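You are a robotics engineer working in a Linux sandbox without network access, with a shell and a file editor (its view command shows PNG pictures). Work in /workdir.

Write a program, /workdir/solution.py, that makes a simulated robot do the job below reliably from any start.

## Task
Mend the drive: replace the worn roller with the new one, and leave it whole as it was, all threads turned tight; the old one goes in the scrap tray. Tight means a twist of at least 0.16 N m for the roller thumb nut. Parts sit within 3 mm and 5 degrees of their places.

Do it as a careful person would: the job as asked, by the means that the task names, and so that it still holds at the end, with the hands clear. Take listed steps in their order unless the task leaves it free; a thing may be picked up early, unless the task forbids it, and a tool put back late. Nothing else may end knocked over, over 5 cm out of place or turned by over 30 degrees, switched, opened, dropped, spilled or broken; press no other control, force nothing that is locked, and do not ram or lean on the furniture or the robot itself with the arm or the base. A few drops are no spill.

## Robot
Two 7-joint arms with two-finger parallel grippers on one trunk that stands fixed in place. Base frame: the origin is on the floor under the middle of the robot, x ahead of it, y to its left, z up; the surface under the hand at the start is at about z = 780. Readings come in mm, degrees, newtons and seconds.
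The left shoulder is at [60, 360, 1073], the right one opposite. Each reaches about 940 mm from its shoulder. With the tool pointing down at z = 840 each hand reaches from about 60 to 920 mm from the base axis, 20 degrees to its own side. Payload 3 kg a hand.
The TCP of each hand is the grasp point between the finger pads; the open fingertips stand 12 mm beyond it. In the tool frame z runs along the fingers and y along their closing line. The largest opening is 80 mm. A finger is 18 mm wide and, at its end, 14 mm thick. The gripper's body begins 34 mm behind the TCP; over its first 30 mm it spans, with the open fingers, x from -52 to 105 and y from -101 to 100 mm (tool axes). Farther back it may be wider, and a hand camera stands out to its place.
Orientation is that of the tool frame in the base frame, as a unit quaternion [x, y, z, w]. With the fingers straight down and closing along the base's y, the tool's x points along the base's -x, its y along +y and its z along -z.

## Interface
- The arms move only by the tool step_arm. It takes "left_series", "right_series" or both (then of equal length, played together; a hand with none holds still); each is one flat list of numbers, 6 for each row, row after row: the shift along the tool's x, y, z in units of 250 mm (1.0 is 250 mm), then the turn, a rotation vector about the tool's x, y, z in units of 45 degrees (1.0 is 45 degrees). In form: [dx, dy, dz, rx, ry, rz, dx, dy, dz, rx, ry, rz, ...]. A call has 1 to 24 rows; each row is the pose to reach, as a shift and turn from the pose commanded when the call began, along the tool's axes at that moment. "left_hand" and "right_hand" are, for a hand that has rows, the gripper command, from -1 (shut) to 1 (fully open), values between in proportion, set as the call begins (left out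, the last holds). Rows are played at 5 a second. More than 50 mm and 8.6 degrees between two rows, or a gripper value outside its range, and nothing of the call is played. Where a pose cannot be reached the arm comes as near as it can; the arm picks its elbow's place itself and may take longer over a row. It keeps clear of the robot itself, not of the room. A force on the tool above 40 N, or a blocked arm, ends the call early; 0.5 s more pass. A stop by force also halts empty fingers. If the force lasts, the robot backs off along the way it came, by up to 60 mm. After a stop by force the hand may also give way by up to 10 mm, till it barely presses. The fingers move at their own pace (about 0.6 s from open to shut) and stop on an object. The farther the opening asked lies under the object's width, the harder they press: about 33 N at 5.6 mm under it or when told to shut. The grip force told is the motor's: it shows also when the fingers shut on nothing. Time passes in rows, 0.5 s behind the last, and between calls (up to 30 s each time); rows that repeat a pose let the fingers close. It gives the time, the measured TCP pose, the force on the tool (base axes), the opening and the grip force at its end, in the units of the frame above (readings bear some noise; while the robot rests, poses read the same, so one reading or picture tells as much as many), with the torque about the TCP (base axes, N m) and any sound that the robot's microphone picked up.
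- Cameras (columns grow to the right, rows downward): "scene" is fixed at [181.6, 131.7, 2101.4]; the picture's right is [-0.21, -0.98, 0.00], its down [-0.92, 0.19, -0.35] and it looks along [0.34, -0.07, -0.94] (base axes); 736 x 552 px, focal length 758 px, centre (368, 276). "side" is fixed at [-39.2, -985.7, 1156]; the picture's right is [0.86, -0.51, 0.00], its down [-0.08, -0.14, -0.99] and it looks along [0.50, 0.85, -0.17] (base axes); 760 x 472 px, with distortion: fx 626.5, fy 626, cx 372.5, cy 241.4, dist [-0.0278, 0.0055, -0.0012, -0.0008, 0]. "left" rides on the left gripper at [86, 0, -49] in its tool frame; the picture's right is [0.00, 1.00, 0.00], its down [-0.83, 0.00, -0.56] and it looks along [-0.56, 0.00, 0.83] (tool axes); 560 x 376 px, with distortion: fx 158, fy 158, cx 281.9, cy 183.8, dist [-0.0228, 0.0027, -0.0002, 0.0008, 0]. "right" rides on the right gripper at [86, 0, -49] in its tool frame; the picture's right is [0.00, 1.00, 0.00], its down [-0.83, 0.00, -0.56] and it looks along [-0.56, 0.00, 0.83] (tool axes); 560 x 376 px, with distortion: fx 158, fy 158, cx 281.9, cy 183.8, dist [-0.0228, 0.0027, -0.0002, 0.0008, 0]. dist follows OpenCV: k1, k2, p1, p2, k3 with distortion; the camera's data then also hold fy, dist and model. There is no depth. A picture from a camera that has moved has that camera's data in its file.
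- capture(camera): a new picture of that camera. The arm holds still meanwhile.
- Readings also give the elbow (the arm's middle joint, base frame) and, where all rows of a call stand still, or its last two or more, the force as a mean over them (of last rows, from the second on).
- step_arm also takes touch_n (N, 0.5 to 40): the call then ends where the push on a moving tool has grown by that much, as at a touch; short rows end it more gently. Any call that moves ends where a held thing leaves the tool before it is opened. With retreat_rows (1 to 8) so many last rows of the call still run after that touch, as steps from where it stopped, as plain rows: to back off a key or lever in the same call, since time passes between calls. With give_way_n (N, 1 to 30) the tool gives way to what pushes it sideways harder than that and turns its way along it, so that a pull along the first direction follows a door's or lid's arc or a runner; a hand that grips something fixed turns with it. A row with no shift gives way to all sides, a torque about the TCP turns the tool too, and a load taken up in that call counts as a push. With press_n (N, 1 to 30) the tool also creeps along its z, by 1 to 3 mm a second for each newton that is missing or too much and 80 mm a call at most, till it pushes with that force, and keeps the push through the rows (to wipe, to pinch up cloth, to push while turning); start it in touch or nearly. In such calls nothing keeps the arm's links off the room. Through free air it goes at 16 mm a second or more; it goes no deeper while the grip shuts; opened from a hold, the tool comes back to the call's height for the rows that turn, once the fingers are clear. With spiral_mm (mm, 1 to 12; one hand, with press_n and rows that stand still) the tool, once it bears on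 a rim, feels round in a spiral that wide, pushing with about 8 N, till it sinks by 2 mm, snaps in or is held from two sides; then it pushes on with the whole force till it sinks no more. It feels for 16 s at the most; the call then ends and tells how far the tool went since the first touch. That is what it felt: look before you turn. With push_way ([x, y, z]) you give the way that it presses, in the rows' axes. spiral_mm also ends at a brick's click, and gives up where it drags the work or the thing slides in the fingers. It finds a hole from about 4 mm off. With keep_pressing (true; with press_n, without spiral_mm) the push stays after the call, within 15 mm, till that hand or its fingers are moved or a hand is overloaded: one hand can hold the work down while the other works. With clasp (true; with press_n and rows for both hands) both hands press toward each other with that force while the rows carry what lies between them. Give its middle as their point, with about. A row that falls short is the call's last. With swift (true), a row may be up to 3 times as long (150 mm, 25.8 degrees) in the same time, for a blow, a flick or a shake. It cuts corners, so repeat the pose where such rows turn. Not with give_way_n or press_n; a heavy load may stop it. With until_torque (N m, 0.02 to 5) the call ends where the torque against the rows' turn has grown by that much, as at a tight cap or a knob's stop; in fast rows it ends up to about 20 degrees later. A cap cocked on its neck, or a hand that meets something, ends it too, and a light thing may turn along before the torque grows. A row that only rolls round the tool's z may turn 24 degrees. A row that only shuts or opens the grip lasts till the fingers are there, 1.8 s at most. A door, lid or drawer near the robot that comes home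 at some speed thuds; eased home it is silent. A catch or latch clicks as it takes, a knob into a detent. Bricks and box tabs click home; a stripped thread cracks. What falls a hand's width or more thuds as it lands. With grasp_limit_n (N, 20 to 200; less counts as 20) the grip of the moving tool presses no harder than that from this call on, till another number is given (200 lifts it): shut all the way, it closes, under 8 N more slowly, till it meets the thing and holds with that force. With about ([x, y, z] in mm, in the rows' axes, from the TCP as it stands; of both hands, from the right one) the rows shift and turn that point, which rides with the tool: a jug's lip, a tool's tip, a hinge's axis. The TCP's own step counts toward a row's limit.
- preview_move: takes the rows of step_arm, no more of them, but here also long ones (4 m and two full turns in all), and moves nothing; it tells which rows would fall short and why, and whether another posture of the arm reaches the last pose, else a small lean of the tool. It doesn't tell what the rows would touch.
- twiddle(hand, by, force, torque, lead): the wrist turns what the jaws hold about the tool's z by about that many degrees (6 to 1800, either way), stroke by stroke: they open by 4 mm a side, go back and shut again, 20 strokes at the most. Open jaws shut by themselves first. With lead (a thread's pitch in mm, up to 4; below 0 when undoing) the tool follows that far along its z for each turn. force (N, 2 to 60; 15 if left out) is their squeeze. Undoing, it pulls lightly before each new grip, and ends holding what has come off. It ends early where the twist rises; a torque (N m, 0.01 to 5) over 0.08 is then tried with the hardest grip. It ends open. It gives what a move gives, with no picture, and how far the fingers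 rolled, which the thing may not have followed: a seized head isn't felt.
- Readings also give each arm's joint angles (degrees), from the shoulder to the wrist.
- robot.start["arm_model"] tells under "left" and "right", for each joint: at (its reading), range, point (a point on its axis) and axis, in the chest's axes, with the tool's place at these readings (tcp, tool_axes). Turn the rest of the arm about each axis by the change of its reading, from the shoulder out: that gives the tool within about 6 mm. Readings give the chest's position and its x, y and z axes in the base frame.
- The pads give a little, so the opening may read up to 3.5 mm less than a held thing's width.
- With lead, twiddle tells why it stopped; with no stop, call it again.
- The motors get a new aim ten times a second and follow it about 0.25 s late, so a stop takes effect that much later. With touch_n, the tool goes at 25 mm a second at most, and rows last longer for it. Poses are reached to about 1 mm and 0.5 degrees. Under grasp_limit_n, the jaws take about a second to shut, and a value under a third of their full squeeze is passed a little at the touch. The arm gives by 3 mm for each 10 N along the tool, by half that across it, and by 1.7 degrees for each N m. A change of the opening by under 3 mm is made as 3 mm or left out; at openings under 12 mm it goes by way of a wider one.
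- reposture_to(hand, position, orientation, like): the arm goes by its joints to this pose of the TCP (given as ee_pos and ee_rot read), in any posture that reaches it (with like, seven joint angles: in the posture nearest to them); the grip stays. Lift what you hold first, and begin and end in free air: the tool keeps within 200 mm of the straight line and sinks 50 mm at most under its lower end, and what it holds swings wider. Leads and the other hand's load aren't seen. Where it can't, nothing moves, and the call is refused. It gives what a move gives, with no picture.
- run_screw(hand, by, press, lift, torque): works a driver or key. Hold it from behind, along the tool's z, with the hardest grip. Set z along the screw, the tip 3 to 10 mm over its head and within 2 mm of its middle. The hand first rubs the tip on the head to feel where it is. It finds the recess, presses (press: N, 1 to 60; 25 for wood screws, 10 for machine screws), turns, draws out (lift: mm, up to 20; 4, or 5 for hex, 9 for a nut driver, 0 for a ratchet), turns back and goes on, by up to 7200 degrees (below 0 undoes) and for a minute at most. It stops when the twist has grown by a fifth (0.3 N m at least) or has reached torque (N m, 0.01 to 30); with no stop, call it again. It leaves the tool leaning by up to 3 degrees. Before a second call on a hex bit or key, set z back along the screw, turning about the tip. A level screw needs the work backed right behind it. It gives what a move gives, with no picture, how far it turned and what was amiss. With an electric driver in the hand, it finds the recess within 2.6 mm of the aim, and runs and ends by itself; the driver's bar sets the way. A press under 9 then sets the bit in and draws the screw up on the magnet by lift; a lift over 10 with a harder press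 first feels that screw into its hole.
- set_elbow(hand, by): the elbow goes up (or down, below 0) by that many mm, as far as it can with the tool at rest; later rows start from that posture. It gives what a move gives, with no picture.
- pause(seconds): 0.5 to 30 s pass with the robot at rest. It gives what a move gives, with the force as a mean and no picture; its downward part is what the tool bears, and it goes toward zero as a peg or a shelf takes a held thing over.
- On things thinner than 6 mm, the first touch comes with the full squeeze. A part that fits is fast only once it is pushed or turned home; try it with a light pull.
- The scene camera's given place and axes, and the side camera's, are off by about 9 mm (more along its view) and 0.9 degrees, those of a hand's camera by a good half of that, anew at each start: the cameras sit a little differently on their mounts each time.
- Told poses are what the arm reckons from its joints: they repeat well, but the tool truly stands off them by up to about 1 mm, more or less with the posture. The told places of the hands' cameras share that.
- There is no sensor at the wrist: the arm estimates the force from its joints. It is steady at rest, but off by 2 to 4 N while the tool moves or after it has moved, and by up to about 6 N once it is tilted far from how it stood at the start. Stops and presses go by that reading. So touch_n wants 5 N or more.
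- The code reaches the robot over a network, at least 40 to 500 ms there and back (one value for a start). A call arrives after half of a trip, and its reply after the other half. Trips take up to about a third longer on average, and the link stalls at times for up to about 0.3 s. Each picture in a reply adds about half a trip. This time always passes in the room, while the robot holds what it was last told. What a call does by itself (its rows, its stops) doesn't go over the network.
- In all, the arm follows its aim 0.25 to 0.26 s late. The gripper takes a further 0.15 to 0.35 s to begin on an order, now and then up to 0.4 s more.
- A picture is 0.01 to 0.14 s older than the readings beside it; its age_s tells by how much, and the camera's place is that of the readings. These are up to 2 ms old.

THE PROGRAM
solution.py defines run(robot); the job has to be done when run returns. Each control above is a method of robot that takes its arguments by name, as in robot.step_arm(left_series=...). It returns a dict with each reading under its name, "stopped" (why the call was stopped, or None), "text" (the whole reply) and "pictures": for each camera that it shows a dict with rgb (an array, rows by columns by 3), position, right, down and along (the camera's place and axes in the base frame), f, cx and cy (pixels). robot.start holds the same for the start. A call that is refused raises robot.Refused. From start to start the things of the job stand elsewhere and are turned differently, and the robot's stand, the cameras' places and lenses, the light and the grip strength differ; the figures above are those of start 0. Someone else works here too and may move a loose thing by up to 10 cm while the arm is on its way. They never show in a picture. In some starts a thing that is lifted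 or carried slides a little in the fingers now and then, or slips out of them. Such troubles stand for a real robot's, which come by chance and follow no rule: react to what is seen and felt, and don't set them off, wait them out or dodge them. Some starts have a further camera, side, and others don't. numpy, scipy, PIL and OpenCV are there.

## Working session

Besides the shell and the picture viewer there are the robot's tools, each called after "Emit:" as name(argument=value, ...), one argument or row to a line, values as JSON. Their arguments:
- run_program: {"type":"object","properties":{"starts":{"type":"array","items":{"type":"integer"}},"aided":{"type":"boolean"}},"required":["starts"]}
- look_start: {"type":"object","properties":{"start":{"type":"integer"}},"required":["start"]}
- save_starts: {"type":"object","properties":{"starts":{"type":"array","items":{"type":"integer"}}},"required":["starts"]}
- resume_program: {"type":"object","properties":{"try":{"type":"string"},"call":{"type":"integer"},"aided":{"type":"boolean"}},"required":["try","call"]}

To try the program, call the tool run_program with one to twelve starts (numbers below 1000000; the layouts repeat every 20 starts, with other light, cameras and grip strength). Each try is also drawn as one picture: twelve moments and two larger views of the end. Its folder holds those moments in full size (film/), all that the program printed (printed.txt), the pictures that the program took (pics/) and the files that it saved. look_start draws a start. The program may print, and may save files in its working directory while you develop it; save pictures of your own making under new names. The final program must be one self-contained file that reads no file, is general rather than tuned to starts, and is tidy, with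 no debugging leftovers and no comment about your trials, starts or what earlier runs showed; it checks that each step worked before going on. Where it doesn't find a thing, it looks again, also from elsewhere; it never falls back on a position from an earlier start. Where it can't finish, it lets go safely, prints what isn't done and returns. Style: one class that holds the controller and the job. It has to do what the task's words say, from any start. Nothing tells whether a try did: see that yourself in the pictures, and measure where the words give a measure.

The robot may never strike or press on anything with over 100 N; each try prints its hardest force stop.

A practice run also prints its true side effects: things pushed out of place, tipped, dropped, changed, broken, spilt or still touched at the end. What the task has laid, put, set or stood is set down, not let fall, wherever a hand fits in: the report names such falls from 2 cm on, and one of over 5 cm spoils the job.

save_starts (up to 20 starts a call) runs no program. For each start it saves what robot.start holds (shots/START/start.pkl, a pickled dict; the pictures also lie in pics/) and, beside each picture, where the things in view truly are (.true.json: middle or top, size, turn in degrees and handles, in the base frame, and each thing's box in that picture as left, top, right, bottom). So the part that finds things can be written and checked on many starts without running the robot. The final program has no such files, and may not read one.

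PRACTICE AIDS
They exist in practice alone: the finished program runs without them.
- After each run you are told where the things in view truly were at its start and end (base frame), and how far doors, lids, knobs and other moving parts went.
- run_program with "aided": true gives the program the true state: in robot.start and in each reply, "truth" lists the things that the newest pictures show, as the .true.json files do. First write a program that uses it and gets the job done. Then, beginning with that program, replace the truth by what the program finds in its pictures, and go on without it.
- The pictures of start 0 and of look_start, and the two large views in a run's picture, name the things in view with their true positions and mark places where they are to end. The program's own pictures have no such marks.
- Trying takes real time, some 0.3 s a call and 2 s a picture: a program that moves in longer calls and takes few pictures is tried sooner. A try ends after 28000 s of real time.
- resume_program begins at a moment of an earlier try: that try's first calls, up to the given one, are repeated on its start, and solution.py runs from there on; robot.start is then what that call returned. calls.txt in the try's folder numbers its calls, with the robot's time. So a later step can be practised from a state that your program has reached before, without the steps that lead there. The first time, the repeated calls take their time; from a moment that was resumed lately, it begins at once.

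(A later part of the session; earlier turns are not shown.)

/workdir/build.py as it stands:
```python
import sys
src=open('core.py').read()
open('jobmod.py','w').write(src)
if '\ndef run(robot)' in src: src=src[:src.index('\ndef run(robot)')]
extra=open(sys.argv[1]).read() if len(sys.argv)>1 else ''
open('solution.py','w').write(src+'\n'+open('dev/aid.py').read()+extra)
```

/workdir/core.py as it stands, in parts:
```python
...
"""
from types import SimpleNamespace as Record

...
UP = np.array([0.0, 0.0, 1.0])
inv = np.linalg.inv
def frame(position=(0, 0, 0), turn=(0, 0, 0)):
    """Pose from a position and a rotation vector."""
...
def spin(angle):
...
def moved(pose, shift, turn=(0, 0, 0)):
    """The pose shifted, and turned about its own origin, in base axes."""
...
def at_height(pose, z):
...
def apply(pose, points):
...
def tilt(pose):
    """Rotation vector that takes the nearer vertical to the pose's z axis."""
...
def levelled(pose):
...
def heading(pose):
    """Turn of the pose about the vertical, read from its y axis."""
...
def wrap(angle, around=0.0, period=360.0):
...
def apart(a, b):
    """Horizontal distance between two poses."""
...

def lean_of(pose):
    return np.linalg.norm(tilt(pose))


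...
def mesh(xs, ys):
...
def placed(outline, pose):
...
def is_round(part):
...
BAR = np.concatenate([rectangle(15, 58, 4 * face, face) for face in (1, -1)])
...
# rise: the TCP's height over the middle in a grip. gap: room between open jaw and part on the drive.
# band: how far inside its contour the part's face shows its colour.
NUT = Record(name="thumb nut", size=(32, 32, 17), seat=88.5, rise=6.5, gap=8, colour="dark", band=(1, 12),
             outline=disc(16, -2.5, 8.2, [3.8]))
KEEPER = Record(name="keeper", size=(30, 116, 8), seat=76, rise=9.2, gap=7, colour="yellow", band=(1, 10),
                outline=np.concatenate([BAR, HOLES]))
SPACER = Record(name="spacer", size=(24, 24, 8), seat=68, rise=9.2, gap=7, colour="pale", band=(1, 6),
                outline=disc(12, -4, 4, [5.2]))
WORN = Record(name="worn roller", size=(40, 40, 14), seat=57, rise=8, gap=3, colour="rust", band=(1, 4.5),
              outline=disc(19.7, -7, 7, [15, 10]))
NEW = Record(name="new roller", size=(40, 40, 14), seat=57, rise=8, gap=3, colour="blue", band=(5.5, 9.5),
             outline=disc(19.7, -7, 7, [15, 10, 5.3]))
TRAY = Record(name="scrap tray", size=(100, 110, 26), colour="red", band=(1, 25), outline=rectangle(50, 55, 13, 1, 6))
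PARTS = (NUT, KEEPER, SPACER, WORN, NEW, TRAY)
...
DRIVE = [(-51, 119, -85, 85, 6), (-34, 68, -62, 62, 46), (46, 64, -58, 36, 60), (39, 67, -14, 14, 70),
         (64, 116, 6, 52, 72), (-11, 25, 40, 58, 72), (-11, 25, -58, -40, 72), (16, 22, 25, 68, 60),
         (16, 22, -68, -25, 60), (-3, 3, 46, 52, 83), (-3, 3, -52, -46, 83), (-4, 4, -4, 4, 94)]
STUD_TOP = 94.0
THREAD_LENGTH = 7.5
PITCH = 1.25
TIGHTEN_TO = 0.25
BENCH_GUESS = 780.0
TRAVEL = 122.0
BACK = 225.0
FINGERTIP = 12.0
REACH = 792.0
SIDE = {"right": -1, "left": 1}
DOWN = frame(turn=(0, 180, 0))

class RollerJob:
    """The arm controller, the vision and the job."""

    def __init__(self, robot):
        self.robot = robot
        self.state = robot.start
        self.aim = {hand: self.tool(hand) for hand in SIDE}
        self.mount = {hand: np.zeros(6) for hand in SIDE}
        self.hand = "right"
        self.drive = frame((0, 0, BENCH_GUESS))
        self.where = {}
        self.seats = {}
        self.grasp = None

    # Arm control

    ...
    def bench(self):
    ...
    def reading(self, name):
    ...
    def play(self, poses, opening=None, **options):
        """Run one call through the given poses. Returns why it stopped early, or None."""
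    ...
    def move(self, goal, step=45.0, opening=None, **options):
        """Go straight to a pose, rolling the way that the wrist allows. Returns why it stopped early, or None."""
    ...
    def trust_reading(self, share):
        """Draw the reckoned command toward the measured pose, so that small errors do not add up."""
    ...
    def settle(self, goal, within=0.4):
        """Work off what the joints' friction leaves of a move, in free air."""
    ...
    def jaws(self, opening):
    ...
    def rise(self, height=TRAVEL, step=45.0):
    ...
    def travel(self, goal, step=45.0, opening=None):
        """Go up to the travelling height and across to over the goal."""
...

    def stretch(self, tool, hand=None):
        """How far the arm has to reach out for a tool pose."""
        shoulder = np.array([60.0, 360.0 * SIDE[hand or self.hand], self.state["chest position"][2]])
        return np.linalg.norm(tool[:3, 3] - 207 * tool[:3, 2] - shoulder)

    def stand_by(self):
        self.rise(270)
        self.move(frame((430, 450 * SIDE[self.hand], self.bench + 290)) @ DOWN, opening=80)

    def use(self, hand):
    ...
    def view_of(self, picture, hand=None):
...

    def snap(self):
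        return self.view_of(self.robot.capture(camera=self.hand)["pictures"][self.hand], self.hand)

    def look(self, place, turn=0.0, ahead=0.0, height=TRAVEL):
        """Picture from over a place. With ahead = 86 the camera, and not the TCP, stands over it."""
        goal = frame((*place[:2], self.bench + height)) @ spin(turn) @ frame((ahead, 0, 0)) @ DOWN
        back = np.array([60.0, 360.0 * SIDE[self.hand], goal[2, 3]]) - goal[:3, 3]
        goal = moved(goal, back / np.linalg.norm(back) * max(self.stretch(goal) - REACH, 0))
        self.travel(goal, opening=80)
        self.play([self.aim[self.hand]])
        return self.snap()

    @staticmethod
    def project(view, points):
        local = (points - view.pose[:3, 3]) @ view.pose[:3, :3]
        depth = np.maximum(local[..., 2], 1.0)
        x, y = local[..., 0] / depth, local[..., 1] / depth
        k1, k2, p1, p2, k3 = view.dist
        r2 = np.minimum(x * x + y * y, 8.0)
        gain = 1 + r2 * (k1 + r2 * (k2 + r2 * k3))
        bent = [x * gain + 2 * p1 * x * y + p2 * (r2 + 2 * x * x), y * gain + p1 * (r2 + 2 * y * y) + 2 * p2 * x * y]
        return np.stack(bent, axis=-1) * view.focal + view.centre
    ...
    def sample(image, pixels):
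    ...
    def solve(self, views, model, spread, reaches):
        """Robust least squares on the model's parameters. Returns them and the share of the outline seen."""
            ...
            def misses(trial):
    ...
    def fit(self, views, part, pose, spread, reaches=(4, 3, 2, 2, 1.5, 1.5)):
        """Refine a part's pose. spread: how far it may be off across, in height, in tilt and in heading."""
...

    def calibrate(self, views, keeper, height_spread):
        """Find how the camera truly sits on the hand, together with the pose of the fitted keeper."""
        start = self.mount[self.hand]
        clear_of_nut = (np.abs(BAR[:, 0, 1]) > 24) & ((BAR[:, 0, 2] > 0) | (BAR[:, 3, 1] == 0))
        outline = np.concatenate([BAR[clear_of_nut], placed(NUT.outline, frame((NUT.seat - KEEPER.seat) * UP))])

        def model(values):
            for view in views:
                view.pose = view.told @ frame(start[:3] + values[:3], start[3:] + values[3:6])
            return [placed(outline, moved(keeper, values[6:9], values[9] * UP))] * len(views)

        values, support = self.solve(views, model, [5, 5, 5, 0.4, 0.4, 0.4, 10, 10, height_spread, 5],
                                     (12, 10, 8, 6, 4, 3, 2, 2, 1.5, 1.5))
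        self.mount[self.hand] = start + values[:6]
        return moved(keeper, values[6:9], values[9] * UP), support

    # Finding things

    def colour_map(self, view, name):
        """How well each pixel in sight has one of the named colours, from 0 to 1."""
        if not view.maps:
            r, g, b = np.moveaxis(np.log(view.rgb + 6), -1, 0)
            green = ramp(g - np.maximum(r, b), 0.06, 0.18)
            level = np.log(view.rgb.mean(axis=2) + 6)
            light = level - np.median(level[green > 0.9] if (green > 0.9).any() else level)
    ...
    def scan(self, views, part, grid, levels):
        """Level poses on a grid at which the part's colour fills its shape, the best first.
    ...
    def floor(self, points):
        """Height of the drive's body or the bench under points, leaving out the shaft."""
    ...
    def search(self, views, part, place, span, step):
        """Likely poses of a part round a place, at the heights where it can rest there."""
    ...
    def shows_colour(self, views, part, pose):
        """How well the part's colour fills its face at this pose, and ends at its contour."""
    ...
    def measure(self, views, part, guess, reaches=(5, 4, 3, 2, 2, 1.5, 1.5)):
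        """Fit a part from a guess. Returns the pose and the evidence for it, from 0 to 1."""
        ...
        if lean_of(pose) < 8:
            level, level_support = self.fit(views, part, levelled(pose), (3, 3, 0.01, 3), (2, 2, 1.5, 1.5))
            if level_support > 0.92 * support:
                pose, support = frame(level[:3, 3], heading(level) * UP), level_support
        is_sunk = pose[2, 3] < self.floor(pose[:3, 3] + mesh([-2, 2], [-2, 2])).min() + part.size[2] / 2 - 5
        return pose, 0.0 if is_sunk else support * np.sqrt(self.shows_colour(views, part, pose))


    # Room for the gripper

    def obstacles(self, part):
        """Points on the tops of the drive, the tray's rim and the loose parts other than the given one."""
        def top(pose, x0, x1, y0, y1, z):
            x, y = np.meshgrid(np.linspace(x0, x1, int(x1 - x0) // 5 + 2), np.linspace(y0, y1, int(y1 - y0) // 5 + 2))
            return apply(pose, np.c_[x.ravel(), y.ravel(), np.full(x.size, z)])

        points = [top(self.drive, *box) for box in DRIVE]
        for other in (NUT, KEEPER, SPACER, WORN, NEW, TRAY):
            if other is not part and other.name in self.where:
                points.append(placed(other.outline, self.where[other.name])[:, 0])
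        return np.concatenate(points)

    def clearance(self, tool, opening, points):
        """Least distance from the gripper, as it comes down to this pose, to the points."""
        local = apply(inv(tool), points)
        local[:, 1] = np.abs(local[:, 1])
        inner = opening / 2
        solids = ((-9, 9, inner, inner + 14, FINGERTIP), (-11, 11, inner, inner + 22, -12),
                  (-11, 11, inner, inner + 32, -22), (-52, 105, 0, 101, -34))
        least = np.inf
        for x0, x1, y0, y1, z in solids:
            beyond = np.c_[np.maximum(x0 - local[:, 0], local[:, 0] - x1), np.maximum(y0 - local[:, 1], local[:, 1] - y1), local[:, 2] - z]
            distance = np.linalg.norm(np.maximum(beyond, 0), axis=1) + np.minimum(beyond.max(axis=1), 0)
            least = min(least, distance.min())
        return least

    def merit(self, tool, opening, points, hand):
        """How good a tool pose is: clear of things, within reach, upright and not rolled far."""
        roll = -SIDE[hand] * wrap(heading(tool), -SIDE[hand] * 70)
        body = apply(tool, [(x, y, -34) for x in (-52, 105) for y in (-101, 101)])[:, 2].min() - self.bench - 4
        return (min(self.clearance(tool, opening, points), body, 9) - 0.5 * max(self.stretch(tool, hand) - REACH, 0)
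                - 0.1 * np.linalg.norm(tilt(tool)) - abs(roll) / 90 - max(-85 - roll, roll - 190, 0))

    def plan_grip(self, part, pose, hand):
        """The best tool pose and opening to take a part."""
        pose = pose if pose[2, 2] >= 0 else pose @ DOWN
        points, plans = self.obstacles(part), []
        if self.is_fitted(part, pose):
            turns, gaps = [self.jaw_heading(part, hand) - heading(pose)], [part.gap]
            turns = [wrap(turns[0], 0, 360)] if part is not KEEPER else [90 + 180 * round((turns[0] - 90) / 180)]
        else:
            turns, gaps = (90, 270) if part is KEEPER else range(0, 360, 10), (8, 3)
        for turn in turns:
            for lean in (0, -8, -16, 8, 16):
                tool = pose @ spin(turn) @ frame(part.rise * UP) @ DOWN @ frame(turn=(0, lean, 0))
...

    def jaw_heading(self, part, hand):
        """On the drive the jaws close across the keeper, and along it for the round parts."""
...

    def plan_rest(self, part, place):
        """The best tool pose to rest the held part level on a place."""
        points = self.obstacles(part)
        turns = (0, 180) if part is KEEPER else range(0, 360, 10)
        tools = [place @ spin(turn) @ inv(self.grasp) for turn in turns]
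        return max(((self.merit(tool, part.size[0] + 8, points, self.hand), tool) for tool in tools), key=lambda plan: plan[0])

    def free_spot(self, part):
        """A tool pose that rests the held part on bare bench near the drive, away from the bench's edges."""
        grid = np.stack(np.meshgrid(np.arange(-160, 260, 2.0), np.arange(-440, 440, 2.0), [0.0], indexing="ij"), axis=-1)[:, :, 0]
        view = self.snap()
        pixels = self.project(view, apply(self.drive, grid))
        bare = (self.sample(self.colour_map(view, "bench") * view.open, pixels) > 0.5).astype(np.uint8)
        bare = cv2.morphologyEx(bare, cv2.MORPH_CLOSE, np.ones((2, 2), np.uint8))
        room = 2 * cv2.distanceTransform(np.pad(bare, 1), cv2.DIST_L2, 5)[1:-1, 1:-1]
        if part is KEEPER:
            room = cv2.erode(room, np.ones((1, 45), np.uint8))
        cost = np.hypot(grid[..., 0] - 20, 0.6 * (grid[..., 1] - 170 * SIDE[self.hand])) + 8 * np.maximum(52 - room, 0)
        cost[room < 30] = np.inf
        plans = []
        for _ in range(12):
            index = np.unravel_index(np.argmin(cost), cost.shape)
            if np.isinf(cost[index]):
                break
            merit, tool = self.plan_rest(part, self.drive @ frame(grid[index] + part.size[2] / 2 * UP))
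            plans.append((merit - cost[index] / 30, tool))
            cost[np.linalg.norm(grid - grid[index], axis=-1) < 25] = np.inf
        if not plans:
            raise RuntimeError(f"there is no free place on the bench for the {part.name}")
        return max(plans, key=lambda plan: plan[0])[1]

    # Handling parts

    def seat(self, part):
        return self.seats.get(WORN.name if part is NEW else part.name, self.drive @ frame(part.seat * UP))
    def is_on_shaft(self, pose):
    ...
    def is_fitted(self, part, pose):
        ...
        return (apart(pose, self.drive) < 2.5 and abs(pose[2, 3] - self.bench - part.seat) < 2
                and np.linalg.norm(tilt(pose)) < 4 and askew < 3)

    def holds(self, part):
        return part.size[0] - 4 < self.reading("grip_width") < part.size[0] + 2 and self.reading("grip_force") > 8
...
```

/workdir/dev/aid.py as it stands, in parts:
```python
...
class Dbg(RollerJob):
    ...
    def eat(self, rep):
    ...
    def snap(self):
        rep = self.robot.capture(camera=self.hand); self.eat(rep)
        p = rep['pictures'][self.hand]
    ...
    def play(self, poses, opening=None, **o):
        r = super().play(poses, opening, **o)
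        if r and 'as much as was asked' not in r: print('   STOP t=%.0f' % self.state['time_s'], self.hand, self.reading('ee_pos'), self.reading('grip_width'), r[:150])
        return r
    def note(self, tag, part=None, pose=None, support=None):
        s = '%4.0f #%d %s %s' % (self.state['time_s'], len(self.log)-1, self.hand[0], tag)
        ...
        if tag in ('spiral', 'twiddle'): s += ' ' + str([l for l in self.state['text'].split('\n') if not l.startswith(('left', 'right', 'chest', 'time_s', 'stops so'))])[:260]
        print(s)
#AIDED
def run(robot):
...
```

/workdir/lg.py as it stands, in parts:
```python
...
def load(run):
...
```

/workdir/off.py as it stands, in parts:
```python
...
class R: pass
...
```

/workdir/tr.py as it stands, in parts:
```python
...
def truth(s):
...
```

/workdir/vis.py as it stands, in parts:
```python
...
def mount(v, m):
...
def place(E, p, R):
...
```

```bash
cd /workdir && python - <<'EOF'
s=open('core.py').read()

def sub(a,b,count=1):
    global s
    assert s.count(a)>=1,a
    s=s.replace(a,b,count)
def between(a,b,new):
    global s
    i=s.index(a); j=s.index(b,i) if b else len(s)
    s=s[:i]+new+s[j:]

sub('# band: how far inside its contour the part\'s face shows its colour.','# band: how far inside its contour the face shows its colour. proof: the least evidence that counts as a find.')
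sub('band=(1, 12),\n','band=(1, 12), proof=0.42,\n')
sub('band=(1, 10),\n','band=(1, 10), proof=0.5,\n')
sub('band=(1, 6),\n','band=(1, 6), proof=0.46,\n')
sub('band=(1, 4.5),\n','band=(1, 4.5), proof=0.26,\n')
sub('band=(5.5, 9.5),\n','band=(5.5, 9.5), proof=0.28,\n')
sub('band=(1, 25), outline','band=(1, 25), proof=0.6,\n              outline')
sub('''class RollerJob:''','''class GaveUp(Exception):
    """A step that could not be done."""


class RollerJob:''')
sub('''        self.grasp = None

    # Arm''','''        self.held = None
        self.grasp = None
        self.misses = []

    # Arm''')

between('    def look(self','    @staticmethod\n    def project','''    def look(self, place, turn=0.0, ahead=0.0, height=TRAVEL):
        """Picture from over a place. With ahead = 86 the camera, and not the TCP, stands over it."""
        goal = frame((*place[:2], self.bench + height)) @ spin(turn) @ frame((ahead, 0, 0)) @ DOWN
        if self.where:
            goal = moved(goal, -max(apply(inv(self.drive), goal[:3, 3])[0] - BACK + 55, 0) * self.drive[:3, 0])
        back = np.array([60.0, 360.0 * SIDE[self.hand], goal[2, 3]]) - goal[:3, 3]
        goal = moved(goal, back / np.linalg.norm(back) * max(self.stretch(goal) - REACH, 0))
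        self.travel(goal, opening=None if self.held else 80)
        return self.snap()

''')
sub('''    def snap(self):
''','''    def snap(self):
        self.play([self.aim[self.hand]])
''')

between('    def calibrate(self','    # Finding things','''    def calibrate(self, views, keeper, place_spread, height_spread):
        """Find how the camera truly sits on the hand, together with the pose of the fitted keeper."""
        start = self.mount[self.hand]
        clear_of_nut = (np.abs(BAR[:, 0, 1]) > 24) & ((BAR[:, 0, 2] > 0) | (BAR[:, 3, 1] == 0))
        outline = np.concatenate([BAR[clear_of_nut], placed(NUT.outline, frame((NUT.seat - KEEPER.seat) * UP))])

        def model(values):
            for view in views:
                view.pose = view.told @ frame(start[:3] + values[:3], start[3:] + values[3:6])
            return [placed(outline, moved(keeper, values[6:9], values[9] * UP))] * len(views)

        spread = [5, 5, 5, 0.3, 0.3, 0.3, place_spread, place_spread, height_spread, 3]
        tries = [self.solve(views, model, spread, (*first, 3, 2, 2, 1.5, 1.5)) for first in ((4,), (8, 6, 4), (14, 12, 10, 8, 6, 4))]
        values, support = max(tries, key=lambda found: found[1])
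        model(values)
        self.mount[self.hand] = start + values[:6]
        return moved(keeper, values[6:9], values[9] * UP), support

''')

sub('''    # Room for the gripper
''','''    def best_pose(self, views, part, place):
        """The pose round a place with the best evidence. A doubtful find is also tried leaning every way."""
        guesses = self.search(views, part, place, (120, 160), 2) + [self.where.get(part.name, frame(place))]
        finds = sorted((self.measure(views, part, guess) for guess in guesses), key=lambda find: -find[1])
        chance = np.random.default_rng(0)
        if finds[0][1] < part.proof + 0.2 and part is not TRAY:
            for guess in guesses:
                for lean in np.linspace(10, 90 if is_round(part) else 45, 25):
                    hinge = spin(chance.uniform(0, 360))[:3, 0]
                    finds.append(self.measure(views, part, moved(guess, chance.normal(0, 2.5, 3), lean * hinge), (8, 6, 4, 3, 2, 2, 1.5)))
            for _ in range(25):
                pose, _ = max(finds, key=lambda find: find[1])
                finds.append(self.measure(views, part, moved(pose, chance.normal(0, 3, 3), chance.normal(0, 10, 3))))
        return max(finds, key=lambda find: find[1])

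    def inspect(self, part, pose, hand, turn):
        """Two close looks at a place, and again at the part if it shows some way off."""
        for _ in range(3):
            self.use(hand or self.choose_hand(pose))
            facing = self.jaw_heading(part, self.hand) if self.is_on_shaft(pose) and not turn else turn * SIDE[self.hand]
            views = [self.look(pose[:3, 3], facing, ahead) for ahead in (0, 70)]
            expected, (pose, evidence) = pose, self.best_pose(views, part, pose[:3, 3])
            self.note("seen", part, pose, evidence)
            if evidence < 0.8 * part.proof:
                return None
            if apart(pose, expected) < 30:
                return (pose, views) if evidence > part.proof else None
        return None

    def places_to_look(self, part):
        """Where the part was last, then what looks like it from high over each stretch of the bench."""
        if part.name in self.where:
            yield self.where[part.name], 0
            yield self.where[part.name], -80
        stations = [-60, -300, 200] if part is not TRAY else [150, -100, 350]
        for turn in (0, -80):
            for y in stations:
                station = self.drive @ frame((20, y, 0))
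                self.use(self.choose_hand(station))
                views = [self.look(station[:3, 3], turn * SIDE[self.hand], ahead, 240) for ahead in (-10, 70)]
                finds = [self.measure(views, part, guess) for guess in self.search(views, part, station[:3, 3], (210, 260), 2.5)]
                for pose, evidence in sorted(finds, key=lambda find: -find[1])[:2]:
                    self.note("far", part, pose, evidence)
                    if evidence > 0.5 * part.proof:
                        yield pose, turn

    def locate(self, part, hand=None):
        """Find a part and measure it from close by. Returns its pose and the pictures."""
        for pose, turn in self.places_to_look(part):
            found = self.inspect(part, pose, hand, turn)
            if found:
                self.where[part.name] = found[0]
                return found
        raise GaveUp(f"the {part.name} was not found")

    def find_drive(self):
        """The rough pose of the fitted keeper: the yellow bar in the first pictures, or from over the bench."""
        def bars(view, place, span):
            grid = mesh(place[0] + np.arange(-span, span, 3), place[1] + np.arange(-1.6 * span, 1.6 * span, 3))
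            return self.scan([view], KEEPER, grid, [(self.bench + KEEPER.seat, True)])

        def likeness(view, bar):
            nut = moved(bar, (NUT.seat - KEEPER.seat) * UP)
            return self.shows_colour([view], KEEPER, bar) * (0.1 + self.shows_colour([view], NUT, nut))

        def overviews():
            yield first
            for x, y in ((620, 0), (560, -250), (620, 220), (480, 0)):
                yield [self.look((x, y), 0, 0, 330)]

        first = [self.view_of(self.state["pictures"][hand], hand) for hand in SIDE]
        self.hand = "left"
        self.stand_by()
        self.hand = "right"
        for views in overviews():
            found = [(likeness(view, bar), bar) for view in views for bar in bars(view, (640, 0), 280)]
            for _, bar in sorted(found, key=lambda find: -find[0])[:2]:
                view = self.look(bar[:3, 3], 0, 30, 310)
                score, bar = max([(likeness(view, near), near) for near in bars(view, bar[:3, 3], 100)] + [(0, bar)], key=lambda find: find[0])
                self.note("bar", KEEPER, bar, score)
                if score > 0.25:
                    return bar
        raise GaveUp("the drive was not found")

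    # Room for the gripper
''')

between('        points = [top(self.drive, *box)','    def clearance','''        points = [top(self.drive, *box) for box in DRIVE]
        points += [top(self.drive, BACK + z / 4, BACK + z / 4, -200, 450, z) for z in (10, 40, 70, 100)]
        points += [placed(other.outline, self.where[other.name])[:, 0] for other in PARTS if other is not part and other.name in self.where]
        return np.concatenate(points)

''')

between('    def plan_grip(self','    def jaw_heading','''    def plan_grip(self, part, pose):
        """The best tool pose and opening to take a part. Grips that have missed count for less."""
        pose = pose if pose[2, 2] >= 0 else pose @ DOWN
        gaps, leans, slides = (8, 3), (0, -8, -16, 8, 16), (0,)
        if self.is_fitted(part, pose):
            turn = self.jaw_heading(part, self.hand) - heading(pose)
            turns, gaps = [90 + 180 * round((turn - 90) / 180) if part is KEEPER else turn], [part.gap]
        elif part is KEEPER:
            turns, slides = (90, 270), (0, -20, 20, -38, 38)
        else:
            turns = range(0, 360, 10)
        points, plans = self.obstacles(part), []
        for turn, slide in product(turns, slides):
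            square = pose @ frame((0, slide, 0)) @ spin(turn) @ DOWN
            upright = np.degrees(np.arctan2(-square[2, 0], -square[2, 2]))
            for lean in (*leans, upright) if lean_of(pose) > 10 else leans:
                tool = square @ frame(turn=(0, lean, 0))
                tool = moved(tool, self.grip_height(part, lean) * (pose[:3, 2] if abs(lean) < 30 else -tool[:3, 2]))
                missed = sum(apart(tool, miss) < 6 and abs(wrap(heading(tool) - heading(miss), 0, 180)) < 25 for miss in self.misses)
                for gap in gaps:
                    opening = part.size[0] + 2 * gap
                    merit = self.merit(tool, opening, points) + 0.3 * gap - 0.2 * min(abs(lean), 16) - 0.1 * abs(slide) - 6 * missed
                    plans.append((merit, tool, opening))
        return max(plans, key=lambda plan: plan[0])[1:]

    @staticmethod
    def grip_height(part, lean):
        """How far the TCP stays over the part's middle, so that leaning fingers clear what it lies on."""
        return part.rise + 9 * abs(np.sin(np.radians(lean))) if abs(lean) < 30 else 3.0

''')
sub('def merit(self, tool, opening, points, hand):','def merit(self, tool, opening, points):')
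sub('roll = -SIDE[hand] * wrap(heading(tool), -SIDE[hand] * 70)','roll = -SIDE[self.hand] * wrap(heading(tool), -SIDE[self.hand] * 70)')
sub('self.stretch(tool, hand) - REACH, 0)\n                - 0.1 * np.linalg.norm(tilt(tool))','self.stretch(tool) - REACH, 0)\n                - 0.1 * lean_of(tool) - 0.5 * max(lean_of(tool) - 30, 0)')
sub('from types import','from itertools import product\nfrom types import')

between('    def plan_rest(self','    # Handling parts','''    def plan_rest(self, part, place):
        """The best tool pose to rest the held part on a place, as level as the hand can hold it."""
        points, plans = self.obstacles(part), []
        for turn in (0, 180) if part is KEEPER else range(0, 360, 10):
            tool = place @ spin(turn) @ inv(self.grasp)
            slant = -tilt(tool) * max(1 - 30 / max(lean_of(tool), 1), 0)
            pose = moved(place @ spin(turn), part.size[0] / 2 * np.sin(np.radians(np.linalg.norm(slant))) * UP, slant)
            tool = pose @ inv(self.grasp)
            plans.append((self.merit(tool, part.size[0] + 8, points), tool))
        return max(plans, key=lambda plan: plan[0])[1]

    def free_spot(self, part, views):
        """A pose for a part on bare bench beside the drive, within the reach of the right hand."""
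        grid = mesh(np.arange(-160, 220, 2.0), np.arange(-460, 460, 2.0))
        spots = apply(self.drive, grid)
        home = self.drive @ frame((20, 220 * SIDE[self.hand], 0))
        views = [*views, self.look(home[:3, 3], 0, 40, 220)]
        bare = np.max([self.sample(self.colour_map(view, "bench"), self.project(view, spots)) for view in views], axis=0) > 0.5
        bare = cv2.morphologyEx(bare.astype(np.uint8), cv2.MORPH_CLOSE, np.ones((2, 2), np.uint8))
        bare[self.floor(spots) > self.bench] = 0
        room = 2 * cv2.distanceTransform(np.pad(bare, 1), cv2.DIST_L2, 5)[1:-1, 1:-1]
        if part is KEEPER:
            room = cv2.erode(room, np.ones((1, 41), np.uint8))
        cost = np.hypot(grid[..., 0] - 10, 0.6 * (grid[..., 1] + 190)) + 8 * np.maximum(50 - room, 0)
        cost += 5 * np.maximum((190 if part is KEEPER else 150) - np.hypot(0.8 * grid[..., 0], grid[..., 1]), 0)
        cost += 5 * np.maximum(grid[..., 0] - BACK + 110, 0)
        for hand in {"right", self.hand}:
            cost += 5 * np.maximum(np.linalg.norm(spots + 220 * UP - self.shoulder(hand), axis=-1) - REACH + 10, 0)
        cost[room < 28] = np.inf
        if np.isinf(cost.min()):
            raise GaveUp(f"there is no free place on the bench for the {part.name}")
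        return self.drive @ frame(grid[np.unravel_index(np.argmin(cost), cost.shape)] + part.size[2] / 2 * UP)

''')
between('    def stretch(self','    def stand_by','''    def shoulder(self, hand):
        return np.array([60.0, 360.0 * SIDE[hand], self.state["chest position"][2]])

    def stretch(self, tool, hand=None):
        """How far the arm has to reach out for a tool pose."""
        return np.linalg.norm(tool[:3, 3] - 207 * tool[:3, 2] - self.shoulder(hand or self.hand))

''')
sub('back = np.array([60.0, 360.0 * SIDE[self.hand], goal[2, 3]]) - goal[:3, 3]','back = (self.shoulder(self.hand) - goal[:3, 3]) * [1, 1, 0]')
sub('and np.linalg.norm(tilt(pose)) < 4 and askew < 3)','and lean_of(pose) < 4 and askew < 3)')

between('    def holds(self',None,'''    def is_in_tray(self, pose):
        return TRAY.name in self.where and (np.abs(apply(inv(self.where[TRAY.name]), pose[:3, 3])) < [46, 51, 14]).all()

    def holds(self, part):
        return part.size[0] - 4 < self.reading("grip_width") < part.size[0] + 2 and self.reading("grip_force") > 8

    def let_go(self, part):
        """Open a little and draw the hand up. The part is to be sought where it left the hand."""
        if self.held:
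            self.where[part.name] = self.tool() @ self.grasp
        self.held = None
        self.jaws(max(part.size[0] + 2 * part.gap, self.reading("grip_width") + 4))
        self.rise()

    def pick(self, part, pose, views):
        """Take a part, and note how it sits in the jaws. Returns whether it is held."""
        tool, opening = self.plan_grip(part, pose)
        self.note("plan", part, tool, opening)
        hover = moved(tool, (part.size[2] + 10) * UP)
        if self.travel(hover, opening=opening) or self.move(hover, 25):
            self.misses.append(tool)
            return False
        lean_spread = 0.01 if lean_of(pose) < 1 else 3
        view = self.snap()
        seen, support = self.fit([views[-1], view], part, pose, (3, 3, lean_spread, 3))
        self.note("hover", part, seen, support)
        if self.shows_colour([view], part, seen) < 0.2 or apart(seen, pose) > 3:
            self.note("moved", part, seen, self.shows_colour([view], part, seen))
            self.misses.append(tool)
            return False
        tool = moved(tool, seen[:3, 3] - pose[:3, 3], 0 * UP if is_round(part) else wrap(heading(seen) - heading(pose)) * UP)
        self.move(tool, 5, touch_n=10)
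        if self.tool()[2, 3] > tool[2, 3] + 3.5:
            self.misses.append(tool)
            return False
        if not self.state["stopped"]:
            self.settle(tool, 0.7)
        self.jaws(0)
        if not self.holds(part):
            self.misses.append(tool)
            return False
        self.trust_reading(1.0)
        held, support = self.fit([self.snap()], part, seen, (1.5, 0.05, lean_spread, 3))
        self.note("held", part, held, support)
        if self.is_fitted(part, seen) and self.hand == "right":
            self.seats.setdefault(part.name, at_height(seen, self.bench + part.seat))
        self.held, self.grasp = part, inv(self.tool()) @ (held if held[2, 2] >= 0 else held @ DOWN)
        return True

    def lift(self):
        """Draw the held part up, gently while it is on the drive. Returns whether it came."""
        aim = self.aim[self.hand]
        top = at_height(aim, max(self.bench + TRAVEL, aim[2, 3]))
        stopped = self.move(top, 5, touch_n=18) if apart(aim, self.drive) < 110 else self.move(top, 25)
        return not stopped and self.holds(self.held)

    def carry(self, tool):
        return not self.travel(tool, 30) and self.holds(self.held)

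    def set_down(self, place):
        """Carry the held part over to a place and lower it till it rests."""
        tool = self.plan_rest(self.held, place)
        if self.carry(tool) and not self.move(moved(tool, 22 * UP), 25):
            self.move(moved(tool, -10 * UP), 2.5, touch_n=7)

    def in_hand(self):
        """The pose of the held part, which may have slid down in the jaws."""
        view, expected = self.snap(), self.tool() @ self.grasp
        fits = [self.fit([view], self.held, moved(expected, -slid * UP), (0.5, 3, 1, 1)) for slid in (-4, 0, 4, 8)]
        pose, support = max(fits, key=lambda fit: fit[1])
        self.note("in hand", self.held, pose, support)
        return pose

    def put_on_shaft(self):
        """Thread the held part on the shaft and lower it to its seat, or the nut to the start of its thread."""
        part = self.held
        goal = moved(self.seat(part), (THREAD_LENGTH if part is NUT else 0) * UP)
        turn = self.jaw_heading(part, self.hand) - heading(goal @ inv(self.grasp))
        tool = goal @ spin(180 * round(turn / 180) if part is KEEPER else turn) @ inv(self.grasp)
        hover = moved(tool, (self.bench + STUD_TOP + 11 + part.size[2] / 2 - goal[2, 3]) * UP)
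        if not self.carry(hover):
            return False
        self.settle(at_height(hover, self.aim[self.hand][2, 3]))
        self.move(moved(tool, -3 * UP), 3, touch_n=8)
        for _ in range(4):
            if not self.holds(part):
                return False
            if self.in_hand()[2, 3] < goal[2, 3] + 2:
                return True
            self.play([self.aim[self.hand]] * 3, press_n=10, spiral_mm=3)
            self.note("spiral")
        return self.holds(part) and self.in_hand()[2, 3] < goal[2, 3] + 2

    # The thumb nut

    def turn_nut(self, angle, **options):
        """One round of strokes on the nut. Returns why it stopped, or ''."""
        self.state = self.robot.twiddle(hand=self.hand, by=angle, lead=float(np.sign(angle) * PITCH), force=25, **options)
        self.aim[self.hand] = self.tool()
        self.note("twiddle")
        return self.state["stopped"] or ""

    def square_up(self, facing=None):
        """Bring the open jaws upright and central round the nut. Returns whether the nut is on the stud."""
        seat, view = self.seat(NUT), self.snap()
        fits = [self.fit([view], NUT, moved(seat, up * UP), (0.3, 2, 0.01, 1)) for up in (0, 2.5, 5, THREAD_LENGTH)]
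        pose, support = max(fits, key=lambda fit: fit[1])
        self.note("stud", NUT, pose, support)
        if support < 0.35:
            return False
        height = np.clip(pose[2, 3], seat[2, 3], seat[2, 3] + THREAD_LENGTH) + NUT.rise
        goal = frame((*seat[:2, 3], height), (heading(self.tool()) if facing is None else facing) * UP) @ DOWN
        if self.move(goal, 10):
            return False
        self.settle(goal, 0.6)
        return True

    def unscrew(self):
        """Turn the gripped nut off its thread. Returns whether it has come off and is held."""
        for _ in range(6):
            if "come off" in self.turn_nut(-720):
                self.grasp = frame(NUT.rise * UP) @ DOWN
                return self.holds(NUT)
            if not self.square_up():
                break
        return False

    def twists(self, count):
        """The torque about the stud after each of some small turns in the tightening sense."""
        for _ in range(count):
            self.play([self.aim[self.hand] @ spin(5)] * 3)
            yield self.reading("moment")[2]

    def is_tight(self):
        """Turn the nut on in a firm grip, and compare the twist with that of the same turn with open jaws."""
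        if not self.square_up(40):
            return False
        idle = np.mean(list(self.twists(5))[1:])
        self.square_up(40)
        self.jaws(0)
        felt = []
        if self.holds(NUT):
            for twist in self.twists(12):
                felt.append(twist - idle)
                if len(felt) > 3 and np.mean(felt[-3:]) > TIGHTEN_TO:
                    break
        self.jaws(NUT.size[0] + 2 * NUT.gap)
        self.note("twist %.2f %s" % (idle, np.round(felt, 2)))
        return len(felt) > 3 and max(np.convolve(felt, np.ones(4) / 4, "valid")) > TIGHT + 0.03

    def screw_on(self):
        """Run the nut down its thread. Returns whether it is tight."""
        for _ in range(7):
            stopped = self.turn_nut(720, torque=TIGHTEN_TO)
            if "torque" in stopped and self.is_tight():
                return True
            if not self.square_up():
                break
        return False

    # The job

    def note(self, *args):
        pass

    def survey(self):
        """Find the drive, and learn on it the bench's height and how both cameras sit."""
        keeper = self.find_drive()
        self.use("right")
        keeper = self.learn_camera(keeper)
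        self.drive = moved(keeper, -KEEPER.seat * UP)
        self.use("left")
        self.learn_camera(keeper)
        for part in (NUT, KEEPER, SPACER, WORN):
            self.where[part.name] = self.seat(part)

    def learn_camera(self, first_guess):
        """Look at the keeper from several sides, ever closer. The right hand also feels its height."""
        side, is_first = SIDE[self.hand], self.hand == "right"
        looks = [(0, 30, 240), (-90, 30, 220), (-40, 40, 160), (-90, 0, 125), (0, 70, 125), (70, 0, 125), (0, 0, 125)]
        for attempt in range(3):
            self.mount[self.hand], keeper, views = np.zeros(6), first_guess, []
            for turn, ahead, height in looks:
                views.append(self.look(keeper[:3, 3], side * (turn - 15 * attempt), ahead, height))
                keeper, support = self.calibrate(views, keeper, *((6, 0.5) if is_first else (0.5, 0.01)))
                self.note("calibrated", KEEPER, keeper, support)
            if is_first and support > 0.4:
                keeper = at_height(keeper, self.touch_nut(keeper[:3, 3]) - NUT.size[2] - KEEPER.size[2] / 2)
            keeper, support = self.calibrate(views, keeper, 2, 0.01)
            self.note("calibrated", KEEPER, keeper, support)
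            if support > 0.62 and (is_first or apart(keeper, first_guess) < 3.5):
                return keeper
        raise GaveUp("the drive could not be measured")

    def touch_nut(self, place):
        """Height of the nut's top, felt with the shut fingers."""
        over = frame((*place[:2], self.bench + 125)) @ DOWN
        self.travel(over, opening=0)
        self.jaws(0)
        if not self.move(moved(over, -35 * UP), 2, touch_n=7):
            raise GaveUp("the thumb nut was not felt")
        top = self.tool()[2, 3] - FINGERTIP
        self.move(over)
        return top

    def choose_hand(self, *places):
        """The hand that reaches all the places; the right one if both do."""
        need = {hand: max(self.stretch(frame(place[:3, 3]) @ DOWN, hand) for place in places) for hand in SIDE}
        return self.hand if self.held else "right" if need["right"] < max(REACH, need["left"]) else "left"

    def park(self, part, pose, views):
        """Move a part to a free place on the bench."""
        spot = self.free_spot(part, views)
        if self.pick(part, pose, views):
            is_free = part is not NUT or not self.is_on_shaft(pose) or self.unscrew()
            if is_free and self.lift():
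                self.set_down(spot)
        self.let_go(part)

    def take_off(self, part):
        """Move a part from the drive to the bench."""
        for _ in range(TRIES):
            pose, views = self.locate(part)
            if pose[2, 3] < self.bench + 22 and not self.is_in_tray(pose):
                return
            self.park(part, pose, views)
        raise GaveUp(f"the {part.name} could not be taken off")

    def scrap(self, part):
        """Lay a part in the scrap tray."""
        for _ in range(TRIES):
            tray, _ = self.locate(TRAY)
            pose, views = self.locate(part, self.choose_hand(tray, self.where[part.name]))
            if self.is_in_tray(pose):
                return
            inside = frame((part.size[2] / 2 - 9) * UP)
            if self.pick(part, pose, views) and self.lift() and self.carry(self.plan_rest(part, tray @ inside)):
                tray, evidence = self.measure([self.snap()], TRAY, tray)
                self.note("tray", TRAY, tray, evidence)
                if evidence < TRAY.proof:
                    tray, _ = self.locate(TRAY)
                self.set_down(levelled(at_height(tray, self.bench + TRAY.size[2] / 2)) @ inside)
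            self.let_go(part)
        raise GaveUp(f"the {part.name} could not be laid in the tray")

    def fit_on(self, part):
        """Put a part in its place on the shaft, and the nut tight."""
        is_done = part is not NUT
        for _ in range(TRIES):
            pose, views = self.locate(part)
            if is_done and self.is_fitted(part, pose):
                return
            if part is NUT and self.is_on_shaft(pose) and lean_of(pose) < 4 and pose[2, 3] < self.seat(NUT)[2, 3] + THREAD_LENGTH + 2:
                is_done = self.pick(part, pose, views) and self.screw_on()
            elif self.hand == "left" or lean_of(pose) > 1:
                self.park(part, pose, views)
            elif self.pick(part, pose, views) and self.lift():
                if self.put_on_shaft():
                    is_done = part is not NUT or self.screw_on()
                elif self.holds(part) and self.lift():
                    self.set_down(self.free_spot(part, views))
            self.let_go(part)
        raise GaveUp(f"the {part.name} could not be fitted")

    def withdraw(self):
        """Rest whatever is still held, and take the hands away."""
        part = self.held
        if part and self.holds(part) and self.lift():
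            try:
                self.set_down(self.free_spot(part, []))
            except GaveUp:
                self.move(at_height(self.aim[self.hand], self.bench), 3, touch_n=7)
        if part:
            self.let_go(part)
        self.stand_by()

    def run(self):
        steps = [("find the drive", self.survey)]
        steps += [(f"take off the {part.name}", partial(self.take_off, part)) for part in (NUT, KEEPER, SPACER)]
        steps += [("lay the worn roller in the scrap tray", partial(self.scrap, WORN))]
        steps += [(f"fit the {part.name}", partial(self.fit_on, part)) for part in (NEW, SPACER, KEEPER, NUT)]
        try:
            while steps:
                steps[0][1]()
                steps.pop(0)
            print("The new roller is fitted, the thumb nut is tight and the worn roller lies in the scrap tray.")
        except (GaveUp, self.robot.Refused) as trouble:
            print(f"Stopped: {trouble}. Not done: {'; '.join(name for name, _ in steps)}.")
        self.withdraw()


def run(robot):
    RollerJob(robot).run()
''')
sub('from itertools import product','from functools import partial\nfrom itertools import product')
sub('TIGHTEN_TO = 0.25\n','TIGHT = 0.16\nTIGHTEN_TO = 0.25\nTRIES = 12\n')
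open('core.py','w').write(s)

a=open('dev/aid.py').read()
a=a.replace("        rep = self.robot.capture(camera=self.hand); self.eat(rep)","        self.play([self.aim[self.hand]])\n        rep = self.robot.capture(camera=self.hand); self.eat(rep)")
a=a.replace("np.linalg.norm(tilt(pose))","lean_of(pose)")
open('dev/aid.py','w').write(a)
EOF
python build.py && cat > t5.py <<'EOF'
from off import *
from tr import truth
for s in range(20):
    st=pickle.load(open(f'shots/{s}/start.pkl','rb')); r=R(); r.start=st; j=RollerJob(r); k=np.array(truth(s)['roller keeper']['centre'])
    out=[]
    for h in SIDE:
        v=j.view_of(st['pictures'][h],h); span=280; place=(640,0)
        grid = mesh(place[0] + np.arange(-span, span, 3), place[1] + np.arange(-1.6 * span, 1.6 * span, 3))
        for bar in j.scan([v],KEEPER,grid,[(856,True)]):
            nut = moved(bar, (NUT.seat - KEEPER.seat) * UP)
            out.append((j.shows_colour([v], KEEPER, bar) * (0.1 + j.shows_colour([v], NUT, nut)),h[0],np.linalg.norm(bar[:3,3]-k),heading(bar)))
    print(s,' | '.join('%.2f %s d%.0f h%.0f'%o for o in sorted(out)[::-1][:5]))
EOF
python t5.py
```

```text
0 0.55 r d11 h-0 | 0.53 l d10 h-0 | 0.26 l d20 h6 | 0.22 r d16 h-6 | 0.14 r d25 h6
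1 0.37 l d8 h6 | 0.28 r d15 h-0 | 0.23 r d17 h-6 | 0.21 l d22 h-6 | 0.13 l d18 h12
2 0.52 l d5 h-0 | 0.45 r d13 h-6 | 0.27 r d24 h-0 | 0.23 l d15 h6 | 0.21 l d21 h-0
3 0.42 l d11 h6 | 0.34 r d15 h-0 | 0.32 r d25 h-6 | 0.20 l d23 h-0 | 0.15 l d18 h6
4 0.49 r d15 h-0 | 0.34 l d16 h-0 | 0.23 r d14 h-6 | 0.18 l d15 h6 | 0.17 r d30 h-0
5 0.49 l d11 h-0 | 0.31 r d27 h-0 | 0.18 r d37 h-0 | 0.18 l d20 h6 | 0.13 l d24 h-0
6 0.58 r d9 h-0 | 0.52 l d9 h-0 | 0.27 l d25 h6 | 0.24 r d9 h-6 | 0.14 r d27 h6
7 0.53 r d12 h-0 | 0.43 l d20 h-0 | 0.20 r d28 h-0 | 0.15 l d486 h-90 | 0.15 r d12 h-6
8 0.62 l d6 h-0 | 0.54 r d18 h-0 | 0.24 l d12 h6 | 0.19 r d36 h-0 | 0.15 r d2 h-6
9 0.41 l d10 h6 | 0.32 r d17 h-0 | 0.24 l d21 h6 | 0.19 r d17 h-6 | 0.15 r d30 h-0
10 0.64 l d11 h-0 | 0.50 r d5 h-0 | 0.34 r d20 h-0 | 0.23 l d28 h-0 | 0.20 l d9 h6
11 0.66 l d12 h-0 | 0.56 r d15 h-0 | 0.23 l d15 h6 | 0.21 r d32 h-0 | 0.18 r d6 h-6
12 0.55 r d11 h-0 | 0.35 l d15 h-0 | 0.21 l d25 h12 | 0.19 r d29 h6 | 0.14 r d8 h-6
13 0.56 l d12 h-0 | 0.53 r d9 h-0 | 0.21 l d25 h-0 | 0.19 l d17 h6 | 0.05 l d45 h-6
14 0.57 l d6 h-0 | 0.40 r d13 h-0 | 0.25 l d17 h6 | 0.18 r d19 h-6 | 0.17 r d24 h6
15 0.48 l d6 h-0 | 0.43 r d6 h-6 | 0.30 l d17 h6 | 0.27 r d14 h-0 | 0.13 r d23 h-6
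16 0.56 l d10 h-0 | 0.42 r d7 h-0 | 0.35 r d12 h-0 | 0.24 l d13 h6 | 0.21 l d26 h-0
17 0.44 l d13 h-0 | 0.42 r d20 h-0 | 0.22 l d14 h6 | 0.20 r d16 h-6 | 0.16 r d34 h-0
18 0.33 r d2 h-0 | 0.16 r d16 h-0 | 0.15 r d20 h-0 | 0.05 r d38 h-0 | 0.03 l d301 h-90
19 0.31 l d12 h-0 | 0.31 l d16 h6 | 0.29 r d24 h-0 | 0.21 r d25 h-0 | 0.07 r d35 h-0
```

```bash
cd /workdir && python - <<'EOF'
a=open('dev/aid.py').read()
a=a.replace("        print(s)\n","        open('notes.txt','a').write(s+'\\n')\n")
a=a.replace("if r and 'as much as was asked' not in r: print('   STOP t=%.0f' % self.state['time_s'], self.hand, self.reading('ee_pos'), self.reading('grip_width'), r[:150])",
 "if r and 'as much as was asked' not in r:\n            m = ' '.join(map(str, ('   STOP t=%.0f' % self.state['time_s'], self.hand, self.reading('ee_pos'), self.reading('grip_width'), r[:110]))); print(m); open('notes.txt','a').write(m+'\\n')")
open('dev/aid.py','w').write(a)
EOF
python build.py
```

```text
(no output)
```

Emit:
run_program(
  starts=[3,12,18],
  aided=true,
)

```text
start 3: the program ran to its end; ended at 914 s after 389 calls; force stops 0; side effects: none; picture: runs/011_start3/film.png
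truly, at the start (base frame, mm): new roller middle [603.0, 22.0, 787.0], turned 98.0 degrees; roller spacer middle [701.0, 0.0, 848.0], turned -90.0 degrees; roller keeper middle [701.0, 0.0, 856.0], turned -90.0 degrees; roller thumb nut middle [701.0, 0.0, 869.0], turned -90.0 degrees; worn roller middle [701.0, 0.0, 837.0], turned -90.0 degrees; scrap tray top [690.0, 185.0, 784.0], turned -90.0 degrees; scrap tray middle [690.0, 185.0, 793.0], turned -90.0 degrees; cross screwdriver middle [680.0, 385.0, 795.0], turned -77.0 degrees; insulating tape middle [874.0, 233.0, 789.0], turned -111.0 degrees
truly, at the end (base frame, mm): new roller middle [701.0, 0.0, 837.0], turned 98.0 degrees; roller spacer middle [701.0, 0.0, 848.0], turned -131.0 degrees; roller keeper middle [701.0, 0.0, 856.0], turned -90.0 degrees; roller thumb nut middle [701.0, 0.0, 869.0], turned 91.0 degrees; worn roller middle [689.0, 184.0, 791.0], turned -90.0 degrees; scrap tray top [691.0, 185.0, 784.0], turned -90.0 degrees; cross screwdriver middle [680.0, 385.0, 795.0], turned -77.0 degrees
truly, parts that move: circuit breaker lever turns from 0 (shut) to 50 (open) degrees: -0 at the start, -0 to -0 on the way, -0 at the end
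   STOP t=349 right [700.8, 0.6, 902.9] 19.3 stopped in row 8 (right hand): the held thing left the tool; the commanded pose is now the measured one
   STOP t=599 right [701.1, 0.5, 858.0] 23.0 stopped in row 3 (right hand): it sank and bears again, or is held from two sides; the commanded pose is now t
   STOP t=632 right [702.8, -287.4, 904.5] 11.5 stopped in row 5 (right hand): the held thing left the tool; the commanded pose is now the measured one
The new roller is fitted, the thumb nut is tight and the worn roller lies in the scrap tray.

start 12: the program ran to its end; ended at 862 s after 560 calls; force stops 0; side effects: none; picture: runs/011_start12/film.png
truly, at the start (base frame, mm): new roller middle [584.0, -25.0, 790.0], turned 90.0 degrees; roller spacer middle [651.0, -50.0, 848.0], turned -90.0 degrees; roller keeper middle [651.0, -50.0, 856.0], turned -90.0 degrees; roller thumb nut middle [651.0, -50.0, 869.0], turned -90.0 degrees; worn roller middle [651.0, -50.0, 837.0], turned -90.0 degrees; scrap tray top [640.0, 135.0, 784.0], turned -90.0 degrees; scrap tray middle [640.0, 135.0, 793.0], turned -90.0 degrees; cross screwdriver middle [630.0, 335.0, 795.0], turned -77.0 degrees; hook-up wire middle [878.0, -263.0, 781.0]; insulating tape middle [824.0, 183.0, 789.0], turned -111.0 degrees; bit case middle [930.0, -445.0, 794.0], turned -85.0 degrees
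truly, at the end (base frame, mm): new roller middle [651.0, -50.0, 837.0], turned 91.0 degrees; roller spacer middle [672.0, -298.0, 784.0], turned -124.0 degrees; roller keeper middle [604.0, -240.0, 784.0], turned -90.0 degrees; roller thumb nut middle [662.0, -240.0, 788.0], turned -91.0 degrees; worn roller middle [638.0, 135.0, 791.0], turned -90.0 degrees; scrap tray top [641.0, 136.0, 784.0], turned -90.0 degrees; cross screwdriver middle [630.0, 335.0, 795.0], turned -77.0 degrees
truly, parts that move: circuit breaker lever turns from 0 (shut) to 50 (open) degrees: -0 at the start, -0 to -0 on the way, -0 at the end
   STOP t=513 right [651.7, -50.2, 845.3] 39.7 stopped in row 3 (right hand): it sank and bears again, or is held from two sides; the commanded pose is now t
Stopped: the spacer could not be fitted. Not done: fit the spacer; fit the keeper; fit the thumb nut.

start 18: the program ran to its end; ended at 820 s after 401 calls; force stops 0; side effects: none; picture: runs/011_start18/film.png
truly, at the start (base frame, mm): new roller middle [703.0, -197.0, 787.0], turned 83.0 degrees; roller keeper middle [751.0, -50.0, 856.0], turned -90.0 degrees; roller thumb nut middle [751.0, -50.0, 869.0], turned -90.0 degrees; worn roller middle [751.0, -50.0, 837.0], turned -90.0 degrees; scrap tray top [740.0, 135.0, 784.0], turned -90.0 degrees; scrap tray middle [740.0, 135.0, 793.0], turned -90.0 degrees; cross screwdriver middle [730.0, 335.0, 795.0], turned -77.0 degrees
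truly, at the end (base frame, mm): new roller middle [751.0, -50.0, 837.0], turned 40.0 degrees; roller spacer middle [751.0, -50.0, 848.0], turned -92.0 degrees; roller keeper middle [751.0, -50.0, 856.0], turned -90.0 degrees; roller thumb nut middle [751.0, -50.0, 869.0], turned -103.0 degrees; worn roller middle [738.0, 135.0, 791.0], turned -85.0 degrees; scrap tray top [741.0, 135.0, 784.0], turned -90.0 degrees; cross screwdriver middle [730.0, 335.0, 795.0], turned -77.0 degrees
truly, parts that move: circuit breaker lever turns from 0 (shut) to 50 (open) degrees: -0 at the start, -0 to -0 on the way, -0 at the end
   STOP t=519 right [786.2, -149.9, 902.1] 0.0 stopped in row 4 (right hand): the held thing left the tool; the commanded pose is now the measured one
The new roller is fitted, the thumb nut is tight and the worn roller lies in the scrap tray.
```

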